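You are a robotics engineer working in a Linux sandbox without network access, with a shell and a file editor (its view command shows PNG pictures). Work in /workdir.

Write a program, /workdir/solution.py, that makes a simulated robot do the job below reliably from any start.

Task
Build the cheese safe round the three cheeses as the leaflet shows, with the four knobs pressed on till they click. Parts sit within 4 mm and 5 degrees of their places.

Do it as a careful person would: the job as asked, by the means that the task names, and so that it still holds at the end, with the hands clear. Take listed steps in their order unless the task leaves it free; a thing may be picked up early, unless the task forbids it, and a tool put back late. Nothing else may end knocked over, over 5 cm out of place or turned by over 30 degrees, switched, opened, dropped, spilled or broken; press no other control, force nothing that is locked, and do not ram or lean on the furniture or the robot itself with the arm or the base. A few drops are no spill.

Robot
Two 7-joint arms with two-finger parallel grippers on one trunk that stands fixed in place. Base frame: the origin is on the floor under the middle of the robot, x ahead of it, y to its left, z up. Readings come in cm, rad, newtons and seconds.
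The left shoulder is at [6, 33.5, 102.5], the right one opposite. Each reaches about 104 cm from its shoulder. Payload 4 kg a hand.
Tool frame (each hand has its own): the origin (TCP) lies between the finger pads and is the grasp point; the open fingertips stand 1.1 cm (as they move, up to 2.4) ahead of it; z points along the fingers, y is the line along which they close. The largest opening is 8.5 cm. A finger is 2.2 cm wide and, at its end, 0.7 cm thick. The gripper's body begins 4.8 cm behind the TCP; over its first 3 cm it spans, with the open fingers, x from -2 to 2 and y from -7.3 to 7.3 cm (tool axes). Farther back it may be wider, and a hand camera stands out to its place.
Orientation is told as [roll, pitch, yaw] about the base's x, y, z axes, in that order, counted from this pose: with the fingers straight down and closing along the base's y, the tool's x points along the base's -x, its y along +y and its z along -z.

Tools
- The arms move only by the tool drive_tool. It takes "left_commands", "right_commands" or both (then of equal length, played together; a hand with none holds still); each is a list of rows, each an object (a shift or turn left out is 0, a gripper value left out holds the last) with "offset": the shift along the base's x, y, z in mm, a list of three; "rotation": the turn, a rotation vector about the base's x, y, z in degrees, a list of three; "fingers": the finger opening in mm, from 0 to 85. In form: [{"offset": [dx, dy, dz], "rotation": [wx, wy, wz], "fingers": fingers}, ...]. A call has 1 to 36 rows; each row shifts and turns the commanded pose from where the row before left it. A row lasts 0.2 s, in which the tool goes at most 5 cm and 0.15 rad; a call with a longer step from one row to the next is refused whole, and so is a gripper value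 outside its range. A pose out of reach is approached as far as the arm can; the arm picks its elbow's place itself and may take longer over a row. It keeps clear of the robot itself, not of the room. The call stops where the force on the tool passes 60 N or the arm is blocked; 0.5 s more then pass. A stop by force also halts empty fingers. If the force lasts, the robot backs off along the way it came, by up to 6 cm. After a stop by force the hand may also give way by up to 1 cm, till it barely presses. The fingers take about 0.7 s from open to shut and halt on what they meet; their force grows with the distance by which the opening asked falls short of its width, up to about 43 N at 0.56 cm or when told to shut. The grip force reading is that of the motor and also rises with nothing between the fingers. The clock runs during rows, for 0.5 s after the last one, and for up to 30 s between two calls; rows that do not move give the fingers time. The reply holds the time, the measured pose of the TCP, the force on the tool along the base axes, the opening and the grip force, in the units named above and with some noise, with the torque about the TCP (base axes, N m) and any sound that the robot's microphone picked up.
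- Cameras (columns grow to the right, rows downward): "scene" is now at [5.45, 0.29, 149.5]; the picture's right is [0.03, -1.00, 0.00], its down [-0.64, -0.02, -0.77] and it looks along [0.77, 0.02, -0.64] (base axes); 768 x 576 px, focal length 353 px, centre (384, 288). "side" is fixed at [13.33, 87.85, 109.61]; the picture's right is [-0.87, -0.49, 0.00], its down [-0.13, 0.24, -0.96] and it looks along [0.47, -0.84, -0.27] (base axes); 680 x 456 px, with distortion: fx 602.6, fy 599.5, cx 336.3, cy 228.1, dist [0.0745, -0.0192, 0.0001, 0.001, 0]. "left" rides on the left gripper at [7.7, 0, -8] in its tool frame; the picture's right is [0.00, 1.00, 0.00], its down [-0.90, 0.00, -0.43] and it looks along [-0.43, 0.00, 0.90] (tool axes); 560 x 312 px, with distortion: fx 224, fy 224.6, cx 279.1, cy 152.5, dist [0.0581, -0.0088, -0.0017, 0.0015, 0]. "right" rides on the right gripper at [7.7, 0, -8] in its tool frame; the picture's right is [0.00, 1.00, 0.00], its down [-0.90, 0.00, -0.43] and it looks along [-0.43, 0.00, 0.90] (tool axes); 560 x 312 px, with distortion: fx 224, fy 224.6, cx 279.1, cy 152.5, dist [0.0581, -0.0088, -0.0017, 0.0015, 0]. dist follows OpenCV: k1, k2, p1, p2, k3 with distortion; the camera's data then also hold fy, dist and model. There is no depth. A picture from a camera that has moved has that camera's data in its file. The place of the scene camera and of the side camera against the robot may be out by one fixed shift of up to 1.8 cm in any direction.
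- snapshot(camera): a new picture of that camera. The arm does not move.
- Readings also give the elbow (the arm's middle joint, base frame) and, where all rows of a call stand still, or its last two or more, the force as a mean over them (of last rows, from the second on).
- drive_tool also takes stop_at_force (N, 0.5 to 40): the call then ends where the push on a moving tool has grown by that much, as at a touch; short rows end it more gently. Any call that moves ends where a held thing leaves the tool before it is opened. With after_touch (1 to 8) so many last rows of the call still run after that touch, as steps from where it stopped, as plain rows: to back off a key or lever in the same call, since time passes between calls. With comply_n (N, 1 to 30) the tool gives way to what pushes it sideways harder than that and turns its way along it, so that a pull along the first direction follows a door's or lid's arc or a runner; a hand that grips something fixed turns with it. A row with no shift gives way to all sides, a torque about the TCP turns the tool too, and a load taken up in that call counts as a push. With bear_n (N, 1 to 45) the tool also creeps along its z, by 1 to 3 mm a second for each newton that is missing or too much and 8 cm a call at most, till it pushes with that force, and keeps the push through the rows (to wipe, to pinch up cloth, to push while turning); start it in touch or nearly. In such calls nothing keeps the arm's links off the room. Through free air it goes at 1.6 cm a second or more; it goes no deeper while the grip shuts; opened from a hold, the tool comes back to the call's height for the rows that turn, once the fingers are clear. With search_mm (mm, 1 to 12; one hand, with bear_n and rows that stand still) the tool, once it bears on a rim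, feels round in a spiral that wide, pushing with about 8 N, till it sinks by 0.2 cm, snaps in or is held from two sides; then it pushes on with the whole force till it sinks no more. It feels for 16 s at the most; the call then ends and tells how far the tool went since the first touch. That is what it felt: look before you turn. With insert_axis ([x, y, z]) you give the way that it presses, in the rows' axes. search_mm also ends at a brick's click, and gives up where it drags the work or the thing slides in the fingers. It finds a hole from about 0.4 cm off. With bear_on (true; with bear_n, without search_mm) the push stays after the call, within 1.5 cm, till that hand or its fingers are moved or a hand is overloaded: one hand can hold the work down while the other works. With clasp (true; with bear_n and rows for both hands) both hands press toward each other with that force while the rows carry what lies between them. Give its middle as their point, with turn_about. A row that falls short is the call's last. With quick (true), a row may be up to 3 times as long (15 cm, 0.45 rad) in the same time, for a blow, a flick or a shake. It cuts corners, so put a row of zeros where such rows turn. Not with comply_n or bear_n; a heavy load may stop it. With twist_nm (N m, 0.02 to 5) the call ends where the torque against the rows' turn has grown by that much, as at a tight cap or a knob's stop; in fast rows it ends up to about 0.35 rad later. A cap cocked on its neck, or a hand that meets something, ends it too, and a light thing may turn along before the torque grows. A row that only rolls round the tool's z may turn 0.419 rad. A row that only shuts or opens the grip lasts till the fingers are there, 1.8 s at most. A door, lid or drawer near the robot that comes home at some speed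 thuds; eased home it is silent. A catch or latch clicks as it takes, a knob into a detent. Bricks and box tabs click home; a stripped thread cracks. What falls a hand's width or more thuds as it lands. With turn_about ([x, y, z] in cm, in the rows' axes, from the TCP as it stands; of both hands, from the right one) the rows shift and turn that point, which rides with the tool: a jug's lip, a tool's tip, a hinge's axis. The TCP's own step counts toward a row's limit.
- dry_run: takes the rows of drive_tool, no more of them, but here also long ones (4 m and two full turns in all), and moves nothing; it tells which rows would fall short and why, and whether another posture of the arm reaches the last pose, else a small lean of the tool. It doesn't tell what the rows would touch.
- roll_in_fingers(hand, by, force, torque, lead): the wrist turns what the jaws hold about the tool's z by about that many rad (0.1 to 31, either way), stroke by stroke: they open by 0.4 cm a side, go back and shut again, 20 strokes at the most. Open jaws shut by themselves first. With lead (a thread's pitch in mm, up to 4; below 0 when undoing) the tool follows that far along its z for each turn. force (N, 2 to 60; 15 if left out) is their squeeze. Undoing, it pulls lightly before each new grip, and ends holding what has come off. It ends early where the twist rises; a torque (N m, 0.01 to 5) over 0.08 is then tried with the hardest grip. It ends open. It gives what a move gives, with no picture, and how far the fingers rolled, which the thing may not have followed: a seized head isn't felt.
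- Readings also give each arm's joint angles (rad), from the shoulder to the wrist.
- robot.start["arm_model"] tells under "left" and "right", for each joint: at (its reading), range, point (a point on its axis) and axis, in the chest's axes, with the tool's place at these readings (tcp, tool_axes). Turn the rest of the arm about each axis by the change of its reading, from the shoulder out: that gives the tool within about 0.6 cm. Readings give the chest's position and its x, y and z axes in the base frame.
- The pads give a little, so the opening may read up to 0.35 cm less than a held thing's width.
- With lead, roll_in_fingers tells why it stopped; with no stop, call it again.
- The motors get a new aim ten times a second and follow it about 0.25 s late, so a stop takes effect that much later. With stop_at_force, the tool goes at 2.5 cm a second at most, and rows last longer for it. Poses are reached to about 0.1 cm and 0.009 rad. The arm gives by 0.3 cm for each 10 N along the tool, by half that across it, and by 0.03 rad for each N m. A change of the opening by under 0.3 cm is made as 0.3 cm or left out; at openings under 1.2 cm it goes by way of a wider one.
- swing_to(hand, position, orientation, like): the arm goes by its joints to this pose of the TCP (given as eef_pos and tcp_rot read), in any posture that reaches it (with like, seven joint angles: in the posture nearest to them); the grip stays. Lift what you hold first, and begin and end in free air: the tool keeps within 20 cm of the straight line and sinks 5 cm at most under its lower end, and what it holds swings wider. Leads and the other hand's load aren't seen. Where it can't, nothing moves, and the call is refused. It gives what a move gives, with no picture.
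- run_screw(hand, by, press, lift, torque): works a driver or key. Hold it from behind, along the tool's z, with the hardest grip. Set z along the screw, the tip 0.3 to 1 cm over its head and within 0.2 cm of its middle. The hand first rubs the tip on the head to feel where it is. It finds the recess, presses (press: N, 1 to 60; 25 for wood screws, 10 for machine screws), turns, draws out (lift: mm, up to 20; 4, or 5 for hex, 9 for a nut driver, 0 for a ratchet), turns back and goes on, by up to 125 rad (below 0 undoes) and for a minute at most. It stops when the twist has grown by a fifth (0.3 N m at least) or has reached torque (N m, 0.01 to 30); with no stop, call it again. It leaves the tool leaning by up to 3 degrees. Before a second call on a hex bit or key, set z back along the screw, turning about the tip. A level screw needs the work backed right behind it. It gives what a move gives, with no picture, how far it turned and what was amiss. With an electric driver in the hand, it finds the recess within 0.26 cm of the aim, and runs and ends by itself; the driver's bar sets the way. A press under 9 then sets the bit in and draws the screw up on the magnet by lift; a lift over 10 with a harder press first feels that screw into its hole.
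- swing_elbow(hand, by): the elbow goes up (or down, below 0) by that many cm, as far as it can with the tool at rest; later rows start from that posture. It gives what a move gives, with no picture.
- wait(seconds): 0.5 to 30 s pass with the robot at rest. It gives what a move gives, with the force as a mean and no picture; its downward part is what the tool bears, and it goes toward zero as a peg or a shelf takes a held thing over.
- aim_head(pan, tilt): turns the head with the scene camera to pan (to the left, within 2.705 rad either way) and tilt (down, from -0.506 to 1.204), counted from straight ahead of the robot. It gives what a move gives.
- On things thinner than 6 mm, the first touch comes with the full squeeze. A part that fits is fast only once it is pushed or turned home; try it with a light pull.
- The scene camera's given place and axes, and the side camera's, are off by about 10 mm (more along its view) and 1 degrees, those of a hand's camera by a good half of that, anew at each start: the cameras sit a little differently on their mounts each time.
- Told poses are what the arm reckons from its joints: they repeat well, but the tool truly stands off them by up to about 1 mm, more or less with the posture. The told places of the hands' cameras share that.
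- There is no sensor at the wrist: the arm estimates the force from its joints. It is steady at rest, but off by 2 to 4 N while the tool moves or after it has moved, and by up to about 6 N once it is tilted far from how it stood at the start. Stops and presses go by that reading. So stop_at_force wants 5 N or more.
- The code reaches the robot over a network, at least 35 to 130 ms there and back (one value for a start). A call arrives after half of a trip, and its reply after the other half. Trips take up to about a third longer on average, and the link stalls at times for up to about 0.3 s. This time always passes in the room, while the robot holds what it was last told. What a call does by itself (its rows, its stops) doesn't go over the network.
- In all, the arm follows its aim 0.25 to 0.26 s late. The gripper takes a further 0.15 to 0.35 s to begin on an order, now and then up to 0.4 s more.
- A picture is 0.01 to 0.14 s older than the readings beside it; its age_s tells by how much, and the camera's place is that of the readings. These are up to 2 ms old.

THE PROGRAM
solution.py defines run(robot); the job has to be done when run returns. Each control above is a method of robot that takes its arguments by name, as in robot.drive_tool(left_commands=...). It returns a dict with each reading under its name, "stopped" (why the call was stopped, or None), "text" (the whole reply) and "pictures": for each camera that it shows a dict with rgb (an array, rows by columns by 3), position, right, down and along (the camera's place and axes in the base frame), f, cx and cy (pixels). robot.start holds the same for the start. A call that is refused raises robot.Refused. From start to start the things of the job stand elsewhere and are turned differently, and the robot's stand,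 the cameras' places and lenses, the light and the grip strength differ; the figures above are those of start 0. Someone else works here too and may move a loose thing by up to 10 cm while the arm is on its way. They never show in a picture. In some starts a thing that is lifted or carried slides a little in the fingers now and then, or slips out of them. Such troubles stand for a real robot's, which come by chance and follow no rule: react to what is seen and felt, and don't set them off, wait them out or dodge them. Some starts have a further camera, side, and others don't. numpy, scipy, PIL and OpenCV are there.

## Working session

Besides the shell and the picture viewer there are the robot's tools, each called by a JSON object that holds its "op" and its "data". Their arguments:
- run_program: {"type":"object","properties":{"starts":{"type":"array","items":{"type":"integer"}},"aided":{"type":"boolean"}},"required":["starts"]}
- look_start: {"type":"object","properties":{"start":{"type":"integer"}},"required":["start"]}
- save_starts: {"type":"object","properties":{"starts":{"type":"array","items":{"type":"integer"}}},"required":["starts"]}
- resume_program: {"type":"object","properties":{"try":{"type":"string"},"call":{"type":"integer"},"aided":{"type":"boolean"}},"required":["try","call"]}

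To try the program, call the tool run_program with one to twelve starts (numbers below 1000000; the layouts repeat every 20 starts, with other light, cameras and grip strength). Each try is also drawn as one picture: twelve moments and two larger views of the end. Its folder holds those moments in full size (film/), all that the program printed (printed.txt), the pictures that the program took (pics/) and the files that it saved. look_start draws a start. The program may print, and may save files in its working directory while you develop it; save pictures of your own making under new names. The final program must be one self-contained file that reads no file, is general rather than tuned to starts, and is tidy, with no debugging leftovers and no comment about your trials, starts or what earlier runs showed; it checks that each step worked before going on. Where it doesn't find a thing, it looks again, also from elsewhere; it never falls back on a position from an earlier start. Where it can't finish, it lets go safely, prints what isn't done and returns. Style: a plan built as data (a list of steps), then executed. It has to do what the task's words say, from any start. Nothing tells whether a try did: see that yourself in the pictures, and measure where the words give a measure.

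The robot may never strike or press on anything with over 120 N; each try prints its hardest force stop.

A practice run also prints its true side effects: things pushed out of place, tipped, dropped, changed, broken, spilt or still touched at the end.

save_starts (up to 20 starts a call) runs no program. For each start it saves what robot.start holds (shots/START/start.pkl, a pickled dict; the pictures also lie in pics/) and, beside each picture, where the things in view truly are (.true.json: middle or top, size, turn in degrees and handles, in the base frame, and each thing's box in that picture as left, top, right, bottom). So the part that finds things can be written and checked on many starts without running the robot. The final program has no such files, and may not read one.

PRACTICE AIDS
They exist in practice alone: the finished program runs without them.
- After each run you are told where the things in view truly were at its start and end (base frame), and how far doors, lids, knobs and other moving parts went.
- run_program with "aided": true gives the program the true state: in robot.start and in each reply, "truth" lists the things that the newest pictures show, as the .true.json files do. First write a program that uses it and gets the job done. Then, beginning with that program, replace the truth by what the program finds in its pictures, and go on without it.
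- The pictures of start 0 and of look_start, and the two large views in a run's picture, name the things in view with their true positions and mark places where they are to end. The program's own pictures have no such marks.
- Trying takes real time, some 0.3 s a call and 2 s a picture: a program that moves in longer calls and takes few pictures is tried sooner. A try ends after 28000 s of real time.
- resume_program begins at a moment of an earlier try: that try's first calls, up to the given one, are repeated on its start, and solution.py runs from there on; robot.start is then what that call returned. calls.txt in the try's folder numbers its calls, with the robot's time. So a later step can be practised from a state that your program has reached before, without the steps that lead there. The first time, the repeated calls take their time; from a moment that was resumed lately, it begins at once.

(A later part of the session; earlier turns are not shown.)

```bash
cd /workdir; ls dev dev/src; wc -l dev/src/*.py
```

```text
dev:
base.py
base2.py
base3.py
bench.py
build.py
cam.py
cases25.py
casts.pkl
dims.py
e1.py
e15.py
e2.py
e3.py
e4.py
e5.py
e6.py
e7.py
e8.py
e9.py
ed.py
hooks.py
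j5.py
leaf.py
leaf2.py
leaf3.py
leaf6.py
lg.sh
lib.py
mont.py
mount31.pkl
ov.py
p1.py
p2.py
p3.py
p4.py
p5.py
r1.py
r2.py
r3.py
r4.py
r5.py
reach.py
s1.py
s2.py
s3.py
s4.py
scenes.pkl
show.py
src
src_030
src_037
src_042
src_044
src_049
src_050
src_051
src_057
src_058a
src_059
src_061
src_063
sum.py
t1.py
t10.py
t11.py
t12.py
t13.py
t14.py
t15.py
t16.py
t17.py
t2.py
t20.py
t21.py
t22.py
t23.py
t24.py
t25.py
t26.py
t27.py
t3.py
t30.py
t31.py
t32.py
t33.py
t34.py
t35.py
t36.py
t37.py
t38.py
t39.py
t4.py
t40.py
t41.py
t42.py
t43.py
t44.py
t45.py
t46.py
t47.py
t48.py
t5.py
t6.py
t7.py
t8.py
t9.py
tr.py
truth.py
w1.py
w2.py
w3.py
w4.py
w5.py
w6.py
x.py
x_door.py
x_drop.py
x_forget.py
x_hem.py
x_miss.py
x_miss2.py
x_one.py
x_par.py
x_tip.py
x_v.py

dev/src:
a_geometry.py
b_shapes.py
c_parts.py
d_vision.py
e_arm.py
f_job.py
g_plan.py
    93 dev/src/a_geometry.py
   141 dev/src/b_shapes.py
   259 dev/src/c_parts.py
   322 dev/src/d_vision.py
   274 dev/src/e_arm.py
   950 dev/src/f_job.py
    87 dev/src/g_plan.py
  2126 total
```

```bash
cd /workdir; sed -n 1,420p dev/src/f_job.py
```

```text
# ---------------------------------------------------------------- keeping track of things

CLEAR = TABLE + 17.5        # nothing of the job stands higher
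SAFE_SEEN = 0.55            # the support that the safe needs, as many straight edges resemble it

# Heading, lean, shift to the side and distance of the views of the floor that show how a hand's camera sits.
CALIBRATION_STANDS = ((-100, 0, 0, 23), (-50, 20, 0, 23), (0, 0, 12, 27), (0, 0, -12, 27), (10, 30, 0, 23),
                      (60, -10, 0, 23), (100, 10, 10, 27), (100, 10, -10, 27))


def aligned(pose, like, period):
    """Of the poses that look the same, the one turned most nearly like another."""
    off = yaw_of(pose) - yaw_of(like)
    return pose @ turn(z=(wrap(off, period) if period else 0) - off)


def shows_hole(view, place):
    """Whether a knob that stands about there has a dark hole in its top."""
    pose = fit([view], UPTURNED_KNOB.shape, place, UPTURNED_KNOB.doubt).pose
    top = at_height(np.r_[[(0, 0)], circle(0.8, count=8)], KNOB.shape.height)
    middle, *rim = sample(view.tones, view.project(apply(pose, top))[None])[0, :, 2]
    return middle < np.median(rim) - 0.55


def attitude_of(views, place):
    """Which way up a knob is, and its sighting. It may roll a little from one view to the next."""
    disc = np.concatenate([circle(radius, count=int(30 * radius)) for radius in np.arange(0.1, 2, 0.2)])
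    points = apply(place, at_height(disc, 1))
    brass = np.mean([view.likeness("brass", points[None])[0] for view in views], 0)
    place = shift(*np.average(points, 0, brass ** 4 + 1e-6)[:2], place[2, 3])
    upturned = np.mean([shows_hole(view, place) for view in views]) > 0.5
    options = [(kind, [fit([view], kind.shape, place @ attitude, kind.doubt * (1, 1, 0, 1, 1, 0.5)) for view in views])
               for kind in ([UPTURNED_KNOB] if upturned else [KNOB, LYING_KNOB]) for attitude in kind.attitudes()]
    kind, sightings = max(options, key=lambda option: sum(seen.support for seen in option[1]))
    return kind, best_fit(views, kind.shape, [best(sightings).pose], kind.doubt * (1, 1, 2, 1, 1, 1))


def table_edge(view, point):
    """A frame on the table's front edge, with x toward the back: the first long step to dark in front of a point."""
    ways = np.arange(0, 45, 0.25)
    lines = np.dstack(np.meshgrid(-ways, np.linspace(-35, 35, 71), 0, indexing="ij"))
    frames = [shift(*point) @ turn(z=yaw) for yaw in np.arange(-12, 12.1, 0.5)]
    light = np.array([sample(view.tones, view.project(apply(frame, lines)))[..., 2] for frame in frames])
    steps = np.percentile(light[:, :-4] - light[:, 4:], 25, axis=2)
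    first = np.argmax(steps.max(0) > 0.2)
    turned, further = np.unravel_index(steps[:, first:first + 5].argmax(), (len(frames), 5))
    return frames[turned] @ shift(-ways[first + further] - 0.5)


def toward_wax(view, pose):
    """A gouda's pose with x toward its wax, or None if the view shows too little of either end to tell."""
    eye = apply(inverse(pose), view.eye)
    side = np.sign(eye[0])
    end = np.array([(2.3 * side, y, z) for y in (-0.6, 0.6) for z in (1.1, 1.5)])
    sight = eye - end.mean(0)
    pixels_high = GOUDA.shape.height * view.focal[0] * side * sight[0] / (sight @ sight)
    if pixels_high < 8 or not view.unhidden(GOUDA.shape, pose, end).all():
        return None
    reddish, yellowish, _ = sample(view.tones, view.project(apply(pose, end))[None])[0].mean(0)
    waxed = reddish - yellowish > 0.1
    return pose @ turn(z=0 if waxed == (side > 0) else 180)


@dataclass(eq=False)
class Part:
    kind: Kind
    pose: np.ndarray        # in the base frame while it is loose, in the floor's once it is built in
    ground: float = TRAY    # the height of what it stands on while it is loose
    barred: tuple = ()      # headings at which the fingers met something beside it
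    unsure: bool = False    # whether it takes a closer look to tell which way up or round it is


class Workplace:
    """The arms, and what their cameras have shown of the safe and the parts."""

    def __init__(self, robot):
        self.link = Link(robot)
        self.arms = {side: Arm(self.link, side) for side in ("left", "right")}
        self.floor = self.rack = None
        self.loose = []
        self.built = {}         # by the name of the seat
        self.vacant = {}        # by the name of a kind: where the first part of it was taken from
        self.knob_fell = False
        self.rounds = 0         # of looking, so that each is from other sides than the last

    def bodies(self, without=()):
        """The (shape, pose) pairs of all known parts but the floor."""
        return ([(p.kind.shape, p.pose) for p in self.loose if p not in without] +
                [(p.kind.shape, self.floor @ p.pose) for p in self.built.values() if p not in without])

    def missing(self, kind):
        return kind.count - sum(p.kind.name == kind.name for p in [*self.loose, *self.built.values()])

    def is_free(self, tool, opening, margin, without=()):
        """Whether the hand can be there without meeting a part, the floor, the rack or the table."""
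        points = apply(tool, hand_points(opening))
        obstacles = self.bodies(without)
        if self.rack is not None:
            obstacles += [(FLOOR.shape, shift(z=-margin) @ self.floor)] + [(RACK, self.rack)] * (RACK not in without)
        return points[:, 2].min() > TABLE + 0.1 and not any(
            shape.holds(apply(inverse(pose), points[points[:, 2] < pose[2, 3] + shape.height + 1]), margin)
            for shape, pose in obstacles if apart(pose, tool) < 30)

    def use(self, side):
        """Sends the other arm home, out of the way."""
        for arm in self.arms.values():
            if arm.side != side and apart(arm.pose, arm.home) > 2:
                arm.travel(arm.home, CLEAR + 5)
        return self.arms.get(side)

    # ---- in one view

    def see_part(self, view, part):
        """A close search for a part, round where it is thought to be."""
        guess = at_level(part.kind.handle(part.pose), part.ground)
        attitudes = [turn(z=yaw_of(guess))] if part.kind.fallen else None
        guesses = [part.pose] if part.kind is LYING_POST else part.kind.around(guess)
        found = detect(view, part.kind, guess[:3, 3], 1.8, 1, guesses, attitudes)
        return [Sighting(aligned(seen.pose, guess, part.kind.period), seen.support)
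                for seen in found if seen.support > part.kind.evidence]

    def recognise(self, view, kind, centre, radius, ground=TRAY):
        """Sightings of parts of a kind near the centre, other than the known ones."""
        view = view.among(self.bodies())
        return [seen for rough in detect(view, kind, (*centre[:2], ground), radius, kind.count) if rough.support > 0.3
                for seen in self.see_part(view, Part(kind, rough.pose, ground))]

    def safe_in(self, view):
        """The shape of the safe's frame, and the view with all else that may hide it."""
        frame = [p for p in self.built.values() if p.kind in (POST, ROOF)]
        shape = Assembly([(FLOOR.shape, np.eye(4))] + [(p.kind.shape, p.pose) for p in frame])
        return shape, view.among(self.bodies(frame))

    def true_camera(self, view):
        """A view's camera, turned so that it shows the safe where that is known to stand."""
        shape, view = self.safe_in(view)
        seen = best_fit([view], shape, [self.floor], [0.03, 0.03, 0.1, 0.4, 0.4, 0.4], view.camera)
        return self.floor @ inverse(seen.pose) @ view.camera if seen.support > SAFE_SEEN else view.camera

    def see_safe(self, view, radius=0.0):
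        """Brings the floor's pose up to date from a view, and returns the sighting if there is one."""
        shape, view = self.safe_in(view)
        starts = [self.floor]
        for height in (0, -1.3, 1.3) if view.rough else (0,) if radius else ():
            starts += search(view, shape, self.floor[:3, 3] + (0, 0, height), radius,
                             FLOOR.attitudes(yaw_of(self.floor)), 5)
        seen = best_fit([view], shape, starts, [0.4, 0.4, 0.8 if view.rough else 0.03, 0, 0, 1.5])
        if seen.support > (SEEN if view.rough else SAFE_SEEN):
            self.floor = at_level(seen.pose, TABLE)
            return seen
        return None

    def note_rack(self):
        """The rack lies under the row of posts, with the panes behind it."""
        posts = np.array([p.pose[:2, 3] for p in self.loose if p.kind is POST])
        panes = np.array([p.pose[:2, 3] for p in self.loose if p.kind is PANEL])
        across = np.linalg.svd(posts - posts.mean(0))[2][1]
        back = across * np.sign(across @ (panes.mean(0) - posts.mean(0)))
        self.rack = shift(*posts.mean(0), TRAY) @ turn(z=np.degrees(np.arctan2(back[1], back[0])))

    def see_rack(self, view):
        """Brings the pose of the rack, which may slide with its tray, up to date from a view."""
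        starts = [self.rack] + search(view, RACK, self.rack[:3, 3], 2.5, [turn(z=yaw_of(self.rack))], 3)
        seen = best_fit([view], RACK, starts, [0.4, 0.4, 0, 0, 0, 1.5])
        if seen.support > SAFE_SEEN:
            self.rack = seen.pose

    def hints(self, kinds):
        """The (kind, sighting) pairs in which the head's camera sees parts of these kinds, the likeliest first."""
        view = View(self.link.picture("scene"))
        found = [(kind, seen) for kind in kinds
                 for seen in detect(view, kind, (60, 0, TABLE if kind is FLOOR else TRAY), 60, kind.count + 1)]
        return [(kind, seen) for kind, seen in sorted(found, key=lambda hint: -hint[1].support) if seen.support > 0.3]

    def room_in_front(self):
        """How far the head's camera sees bare table in front of the floor."""
        self.use(None)
        view = View(self.link.picture("scene"))
        found = detect(view, FLOOR, self.floor[:3, 3], 5)
        if not found:
            raise Trouble("the head's camera does not show the floor")
        floor, ways = aligned(found[0].pose, self.floor, FLOOR.period), np.arange(1.5, 25, 0.5)
        strips = apply(floor, np.dstack(np.meshgrid(-9.5 - ways, np.linspace(-10, 10, 11), 0, indexing="ij")))
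        tones = sample(view.tones, view.project(strips))
        warmth, light = tones[..., :2].sum(2), tones[..., 2]
        taken = (warmth < 0.12) | (light < -0.7) | (warmth < 0.35) & (light < -0.15)
        beyond = apply(inverse(table_edge(view, floor[:3, 3])), strips)[..., 0] < 0
        return min(ways[(taken | beyond).any(1)], default=ways[-1])

    # ---- from several sides

    def views_from(self, arm, stands, lowest=CLEAR + 2):
        """Views from those of the stands that the arm reaches, each raised clear of what is under it."""
        for stand in stands:
            stand = at_level(stand, max(stand[2, 3], lowest if self.is_free(stand, WIDE, 2) else CLEAR + 2))
            if arm.slack(stand) >= 0:
                arm.travel(stand, CLEAR + 3)
                yield arm.view()

    def views_of(self, arm, point, distance, lowest=CLEAR + 2, lean=10):
        """Views of a point from above, from several sides in turn."""
        self.rounds += 1
        headings = arm.outward * (np.array([-75, 0, 70]) + 15 * np.sin(2.0 * self.rounds))
        yield from self.views_from(arm, [arm.looking_at(point, h, lean, distance) for h in headings], lowest)

    def lookouts(self, arm, places):
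        """Views of the places from high up, then of the rest of the table."""
        sweep = [shift(x, arm.outward * y, TABLE) for y in (5, 35) for x in (42, 62)]
        visited = []
        for place in itertools.chain(places, sweep):
            if all(apart(place, other) > 6 for other in visited):
                visited.append(place)
                for view in self.views_of(arm, (*place[:2, 3], max(place[2, 3], TRAY + 3)), 31):
                    yield view, place

    def find_floor(self):
        self.use(None)
        places = [seen.pose for _, seen in self.hints([FLOOR])] if self.floor is None else [self.floor]
        for view, place in self.lookouts(self.arms["right"], places):
            known, self.floor = self.floor, shift(*place[:3, 3]) if self.floor is None else self.floor
            if self.see_safe(view, 20):
                return
            self.floor = known
        raise Trouble("the floor was not found")

    def calibrate_camera(self, side):
        arm = self.use(side)
        views, poses = [], []
        for inward, lean, aside, distance in CALIBRATION_STANDS:
            middle, heading = apply(self.floor, (0, 0, FLOOR_HEIGHT)), -inward * arm.outward
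            spot = middle + apply(turn(z=heading), (0, aside, 0))
            arm.travel(arm.looking_at(spot, heading, lean, distance), CLEAR + 1)
            view = arm.view()
            seen = self.see_safe(view, 12)
            if not seen:
                continue
            if apart(shift(*middle), self.floor) > 3:
                views, poses = [], []
            views.append(view)
            poses.append(fit([view], FLOOR.shape, seen.pose, [1, 1, 1, 1, 1, 2]).pose)
        if len(views) < 6:
            raise Trouble("the floor was not seen from enough sides")
        mount, floor, unexplained = calibrate(views, FLOOR.shape, poses)
        if unexplained > 0.25:
            raise Trouble("the views of the floor disagree")
        arm.mount, self.floor = mount, at_level(floor, TABLE)

    def agreement(self, views, kind, pose):
        """How well the two best views bear out a sighting; 0 unless both do."""
        guess = at_level(kind.handle(pose), TRAY)
        again = [judge(view.among(self.bodies()), kind, guess) for view in views]
        supports = sorted(seen.support for seen in again if apart(kind.handle(seen.pose), guess) < 0.9)[-2:]
        return sum(supports) if len(supports) == 2 and supports[0] > kind.evidence else 0

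    def unclaimed(self, kind, pose):
        """Whether a sighting could be of a part that is still missing."""
        return self.missing(kind) and not overlaps(kind.shape, pose, self.bodies())

    def follow_up(self, leads):
        """The places of the (kind, sighting) pairs that still need a look, the likeliest first, as the list grows."""
        followed = []
        for _ in range(8):
            fresh = [(kind, seen) for kind, seen in leads if self.unclaimed(kind, seen.pose)
                     and all(apart(seen.pose, other) > 6 for other in followed)]
            if fresh:
                kind, seen = max(fresh, key=lambda lead: lead[1].support)
                followed.append(seen.pose)
                yield kind.handle(seen.pose)

    def take_stock(self, side, places=()):
        """Finds all parts on one hand's tray afresh."""
        self.use(None)
        self.loose = [p for p in self.loose if p.kind.hand != side or p.ground != TRAY]
        kinds = [kind for kind in PARTS if kind.hand == side and self.missing(kind)]
        leads = [(kind, seen) for kind, seen in self.hints(kinds) if apart(seen.pose, self.floor) > 14]
        near = [seen.pose[:3, 3] for _, seen in leads if apart(seen.pose, leads[0][1].pose) < 28]
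        middle = [shift(*(np.min(near, 0) + np.max(near, 0)) / 2)] if near else []
        views, rough = [], len(leads)
        for view, place in self.lookouts(self.arms[side], itertools.chain(places, middle, self.follow_up(leads))):
            views.append(view)
            for kind in filter(self.missing, kinds):
                leads += [(kind, seen) for seen in self.recognise(view, kind, place[:3, 3], 24)]
                ranked = [Sighting(seen.pose, self.agreement(views[-3:], kind, seen.pose))
                          for other, seen in leads[rough:] if other is kind and self.unclaimed(kind, seen.pose)]
                for seen in sorted(ranked, key=lambda s: -s.support):
                    if seen.support and self.unclaimed(kind, seen.pose):
                        unsure = kind is GOUDA or kind is KNOB and self.knob_fell
                        self.loose.append(Part(kind, seen.pose, unsure=unsure))
            if not any(self.missing(kind) for kind in kinds):
                return
        raise Trouble("not found: " + ", ".join(kind.name for kind in kinds if self.missing(kind)))

    def see_attitude(self, knob):
        """A knob as it has come to rest, seen from close by; None if it isn't there."""
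        arm, place = self.use(KNOB.hand), shift(*knob.pose[:2, 3], knob.ground)
        arm.fingers(WIDE)
        views = [view.among(self.bodies([knob])) for view in self.views_of(arm, apply(place, (0, 0, 1)), 17, TRAY, -15)]
        if not views:
            return None
        kind, seen = attitude_of(views, place)
        return Part(kind, seen.pose, knob.ground) if seen.support > SEEN else None

    def see_stray(self, view, kind, rough):
        """A post that one view shows, as several show it: it may rest on anything. None if they don't bear it out."""
        middle = rough @ shift(*kind.shape.patches[0][1].mean(0))
        sight = unit(view.eye - middle[:3, 3])
        turns = [turn(y=slope) for slope in range(-12, 13, 6)] if kind.fallen else [turn(z=yaw) for yaw in every(90)]
        starts = [shift(*nearer * sight) @ middle @ turned @ inverse(middle) @ rough
                  for nearer in np.arange(-2, 2.1, 0.5) for turned in turns]
        views = [view, *self.views_of(self.arms[kind.hand], middle[:3, 3], 26)]
        views = [view.among(self.bodies()) for view in views]
        seen = best_fit(views, kind.shape, starts, kind.doubt * (1, 1, 5, 1, 1, 1), middle)
        colours = np.median([colour_match(view, kind.shape, seen.pose) for view in views])
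        solid = self.bodies() + [(FLOOR.shape, self.floor), (RACK, self.rack)]
        possible = seen.pose[2, 3] > TABLE - 0.8 and not overlaps(kind.shape, seen.pose, solid)
        return Part(kind, seen.pose, seen.pose[2, 3]) if possible and seen.support > 0.65 and colours > 0.75 else None

    def find_stray_post(self):
        """Looks for a post that fell, and now stands or lies, and then for all that it may have knocked."""
        self.use(None)
        kinds = (POST, LYING_POST)
        leads = [seen.pose for kind, seen in self.hints(kinds) if self.unclaimed(kind, seen.pose)]
        for view, place in self.lookouts(self.arms[POST.hand], leads[:2] + [self.rack, self.floor]):
            found = [(kind, seen) for kind in kinds for ground in (TRAY, TABLE + FLOOR_HEIGHT)
                     for seen in self.recognise(view, kind, place[:3, 3], 24, ground)
                     if self.unclaimed(kind, seen.pose)]
            kind, seen = max(found, key=lambda lead: lead[1].support, default=(None, None))
            post = seen and self.see_stray(view, kind, seen.pose)
            if post:
                self.loose.append(post)
                self.knob_fell = True
                return self.take_stock(POST.hand, [self.rack @ shift(5)])

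    def see_wax(self, gouda, place):
        """The gouda that stands at a place, turned as a slanting view shows its wax; None if no view does."""
        arm, rough = self.use(GOUDA.hand), Part(GOUDA, place, place[2, 3])
        arm.fingers(WIDE)
        stands = [arm.looking_at(apply(place, (beyond, 0, 1.3)), wrap(yaw_of(place) + across), 10, 27)
                  for beyond in (20, -20) for across in (90, -90)]
        for view in self.views_from(arm, sorted(stands, key=arm.slack, reverse=True)):
            view = view.among(self.bodies([gouda]))
            for seen in self.see_part(view, rough):
                pose = toward_wax(view, seen.pose)
                if pose is not None:
                    return replace(rough, pose=pose)
        return None

    def survey(self, part):
        """Finds out which way up or round a loose part is. One that isn't there is forgotten."""
        seen = self.see_wax(part, at_level(part.pose, part.ground)) if part.kind is GOUDA else self.see_attitude(part)
        self.loose = [other for other in self.loose + [seen] if other and other is not part]

    def account_for(self, kind):
        """Looks till it is known where every part of a kind is, and which way up and round."""
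        for _ in range(4):
            if self.missing(kind) and kind is POST:
                self.find_stray_post()
            if self.missing(kind):
                self.take_stock(kind.hand, [self.vacant[kind.name]] if kind.name in self.vacant else [])
            for part in [part for part in self.loose if part.unsure and part.kind.name == kind.name]:
                self.survey(part)
            if not self.missing(kind):
                return
        raise Trouble(f"not found: {kind.name}")


# ---------------------------------------------------------------- building

TIP_UP = 72     # a fallen knob that is turned so far settles on its next face


@dataclass
class Grasp:
    name: str               # of the seat that the part is taken for
    part: Part
    arm: Arm
    grip: np.ndarray        # the tool in the part's frame
    seat: np.ndarray        # where the part is to go, in the floor's frame
    purpose: str = "seat"   # or for a part that has to go to a free place first: "tip up" or "move"
    pitch: float = 0.0      # how far the hand leans off a thin part's plane to reach it
    cost: float = 0.0
    in_hand: np.ndarray = None  # the part in the tool's frame, once it is held
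    as_taken: np.ndarray = None

    @property
    def kind(self):
        return self.part.kind

    @property
    def tool(self):
        """The tool as it takes the part, which it draws upright."""
        pitch = slope_of(self.part.pose) if self.kind is LYING_POST else self.pitch
        return self.kind.handle(self.part.pose) @ turn(y=pitch) @ shift(z=-self.kind.hold) @ self.grip

    @property
    def pads(self):
        """The middle of the pads' hold, in the tool's frame."""
        return shift(z=pad_reach(self.kind.width) - self.kind.bite)

    def seen_in(self, views):
        """The held part's pose in the tool's frame, as the hand's own views show it; it may have slid."""
        kind, turns = self.kind, self.kind.period > 0
        down = -views[-1].fingers[0][1][2, :3]
        drops = (0,) if kind.soft else np.arange(0, kind.reach_over - 0.3, 0.35)
        slid = [shift(*drop * down) @ shift(way) @ self.as_taken for drop in drops for way in (0, 0.4, -0.4, 0.8, -0.8)]
        spread = [0.2, 0.04, 0 if kind.soft else 0.12, 0.3, 1.0 * turns, 0.3 * turns]
        views = [view.from_hand() for view in views]
        still, *others = [fit(views, kind.shape, pose, spread, self.pads) for pose in [self.in_hand] + slid]
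        others += [self.swivelled(views)] if kind is ROOF else []
        seen = best(others) if best(others).support > still.support + 0.05 else still
        if np.linalg.norm((seen.pose - self.as_taken)[:3, 3]) > 2:     # held by its very top, it may lean
            seen = best_fit(views, kind.shape, [seen.pose], [0.2, 0.1, 0.12, 4, 4, 1], self.pads)
        return seen.pose if seen.support > 0.3 else self.in_hand

    def swivelled(self, views):
        """The best sighting of a roof that has turned and tilted on its round handle."""
        spread = [0.2, 0.04, 0.2, 0.3, 3, 3]
        starts = [self.pads @ turn(0, *angles) @ inverse(self.pads) @ self.in_hand
                  for angles in itertools.product(range(-8, 9, 4), repeat=2)]
```

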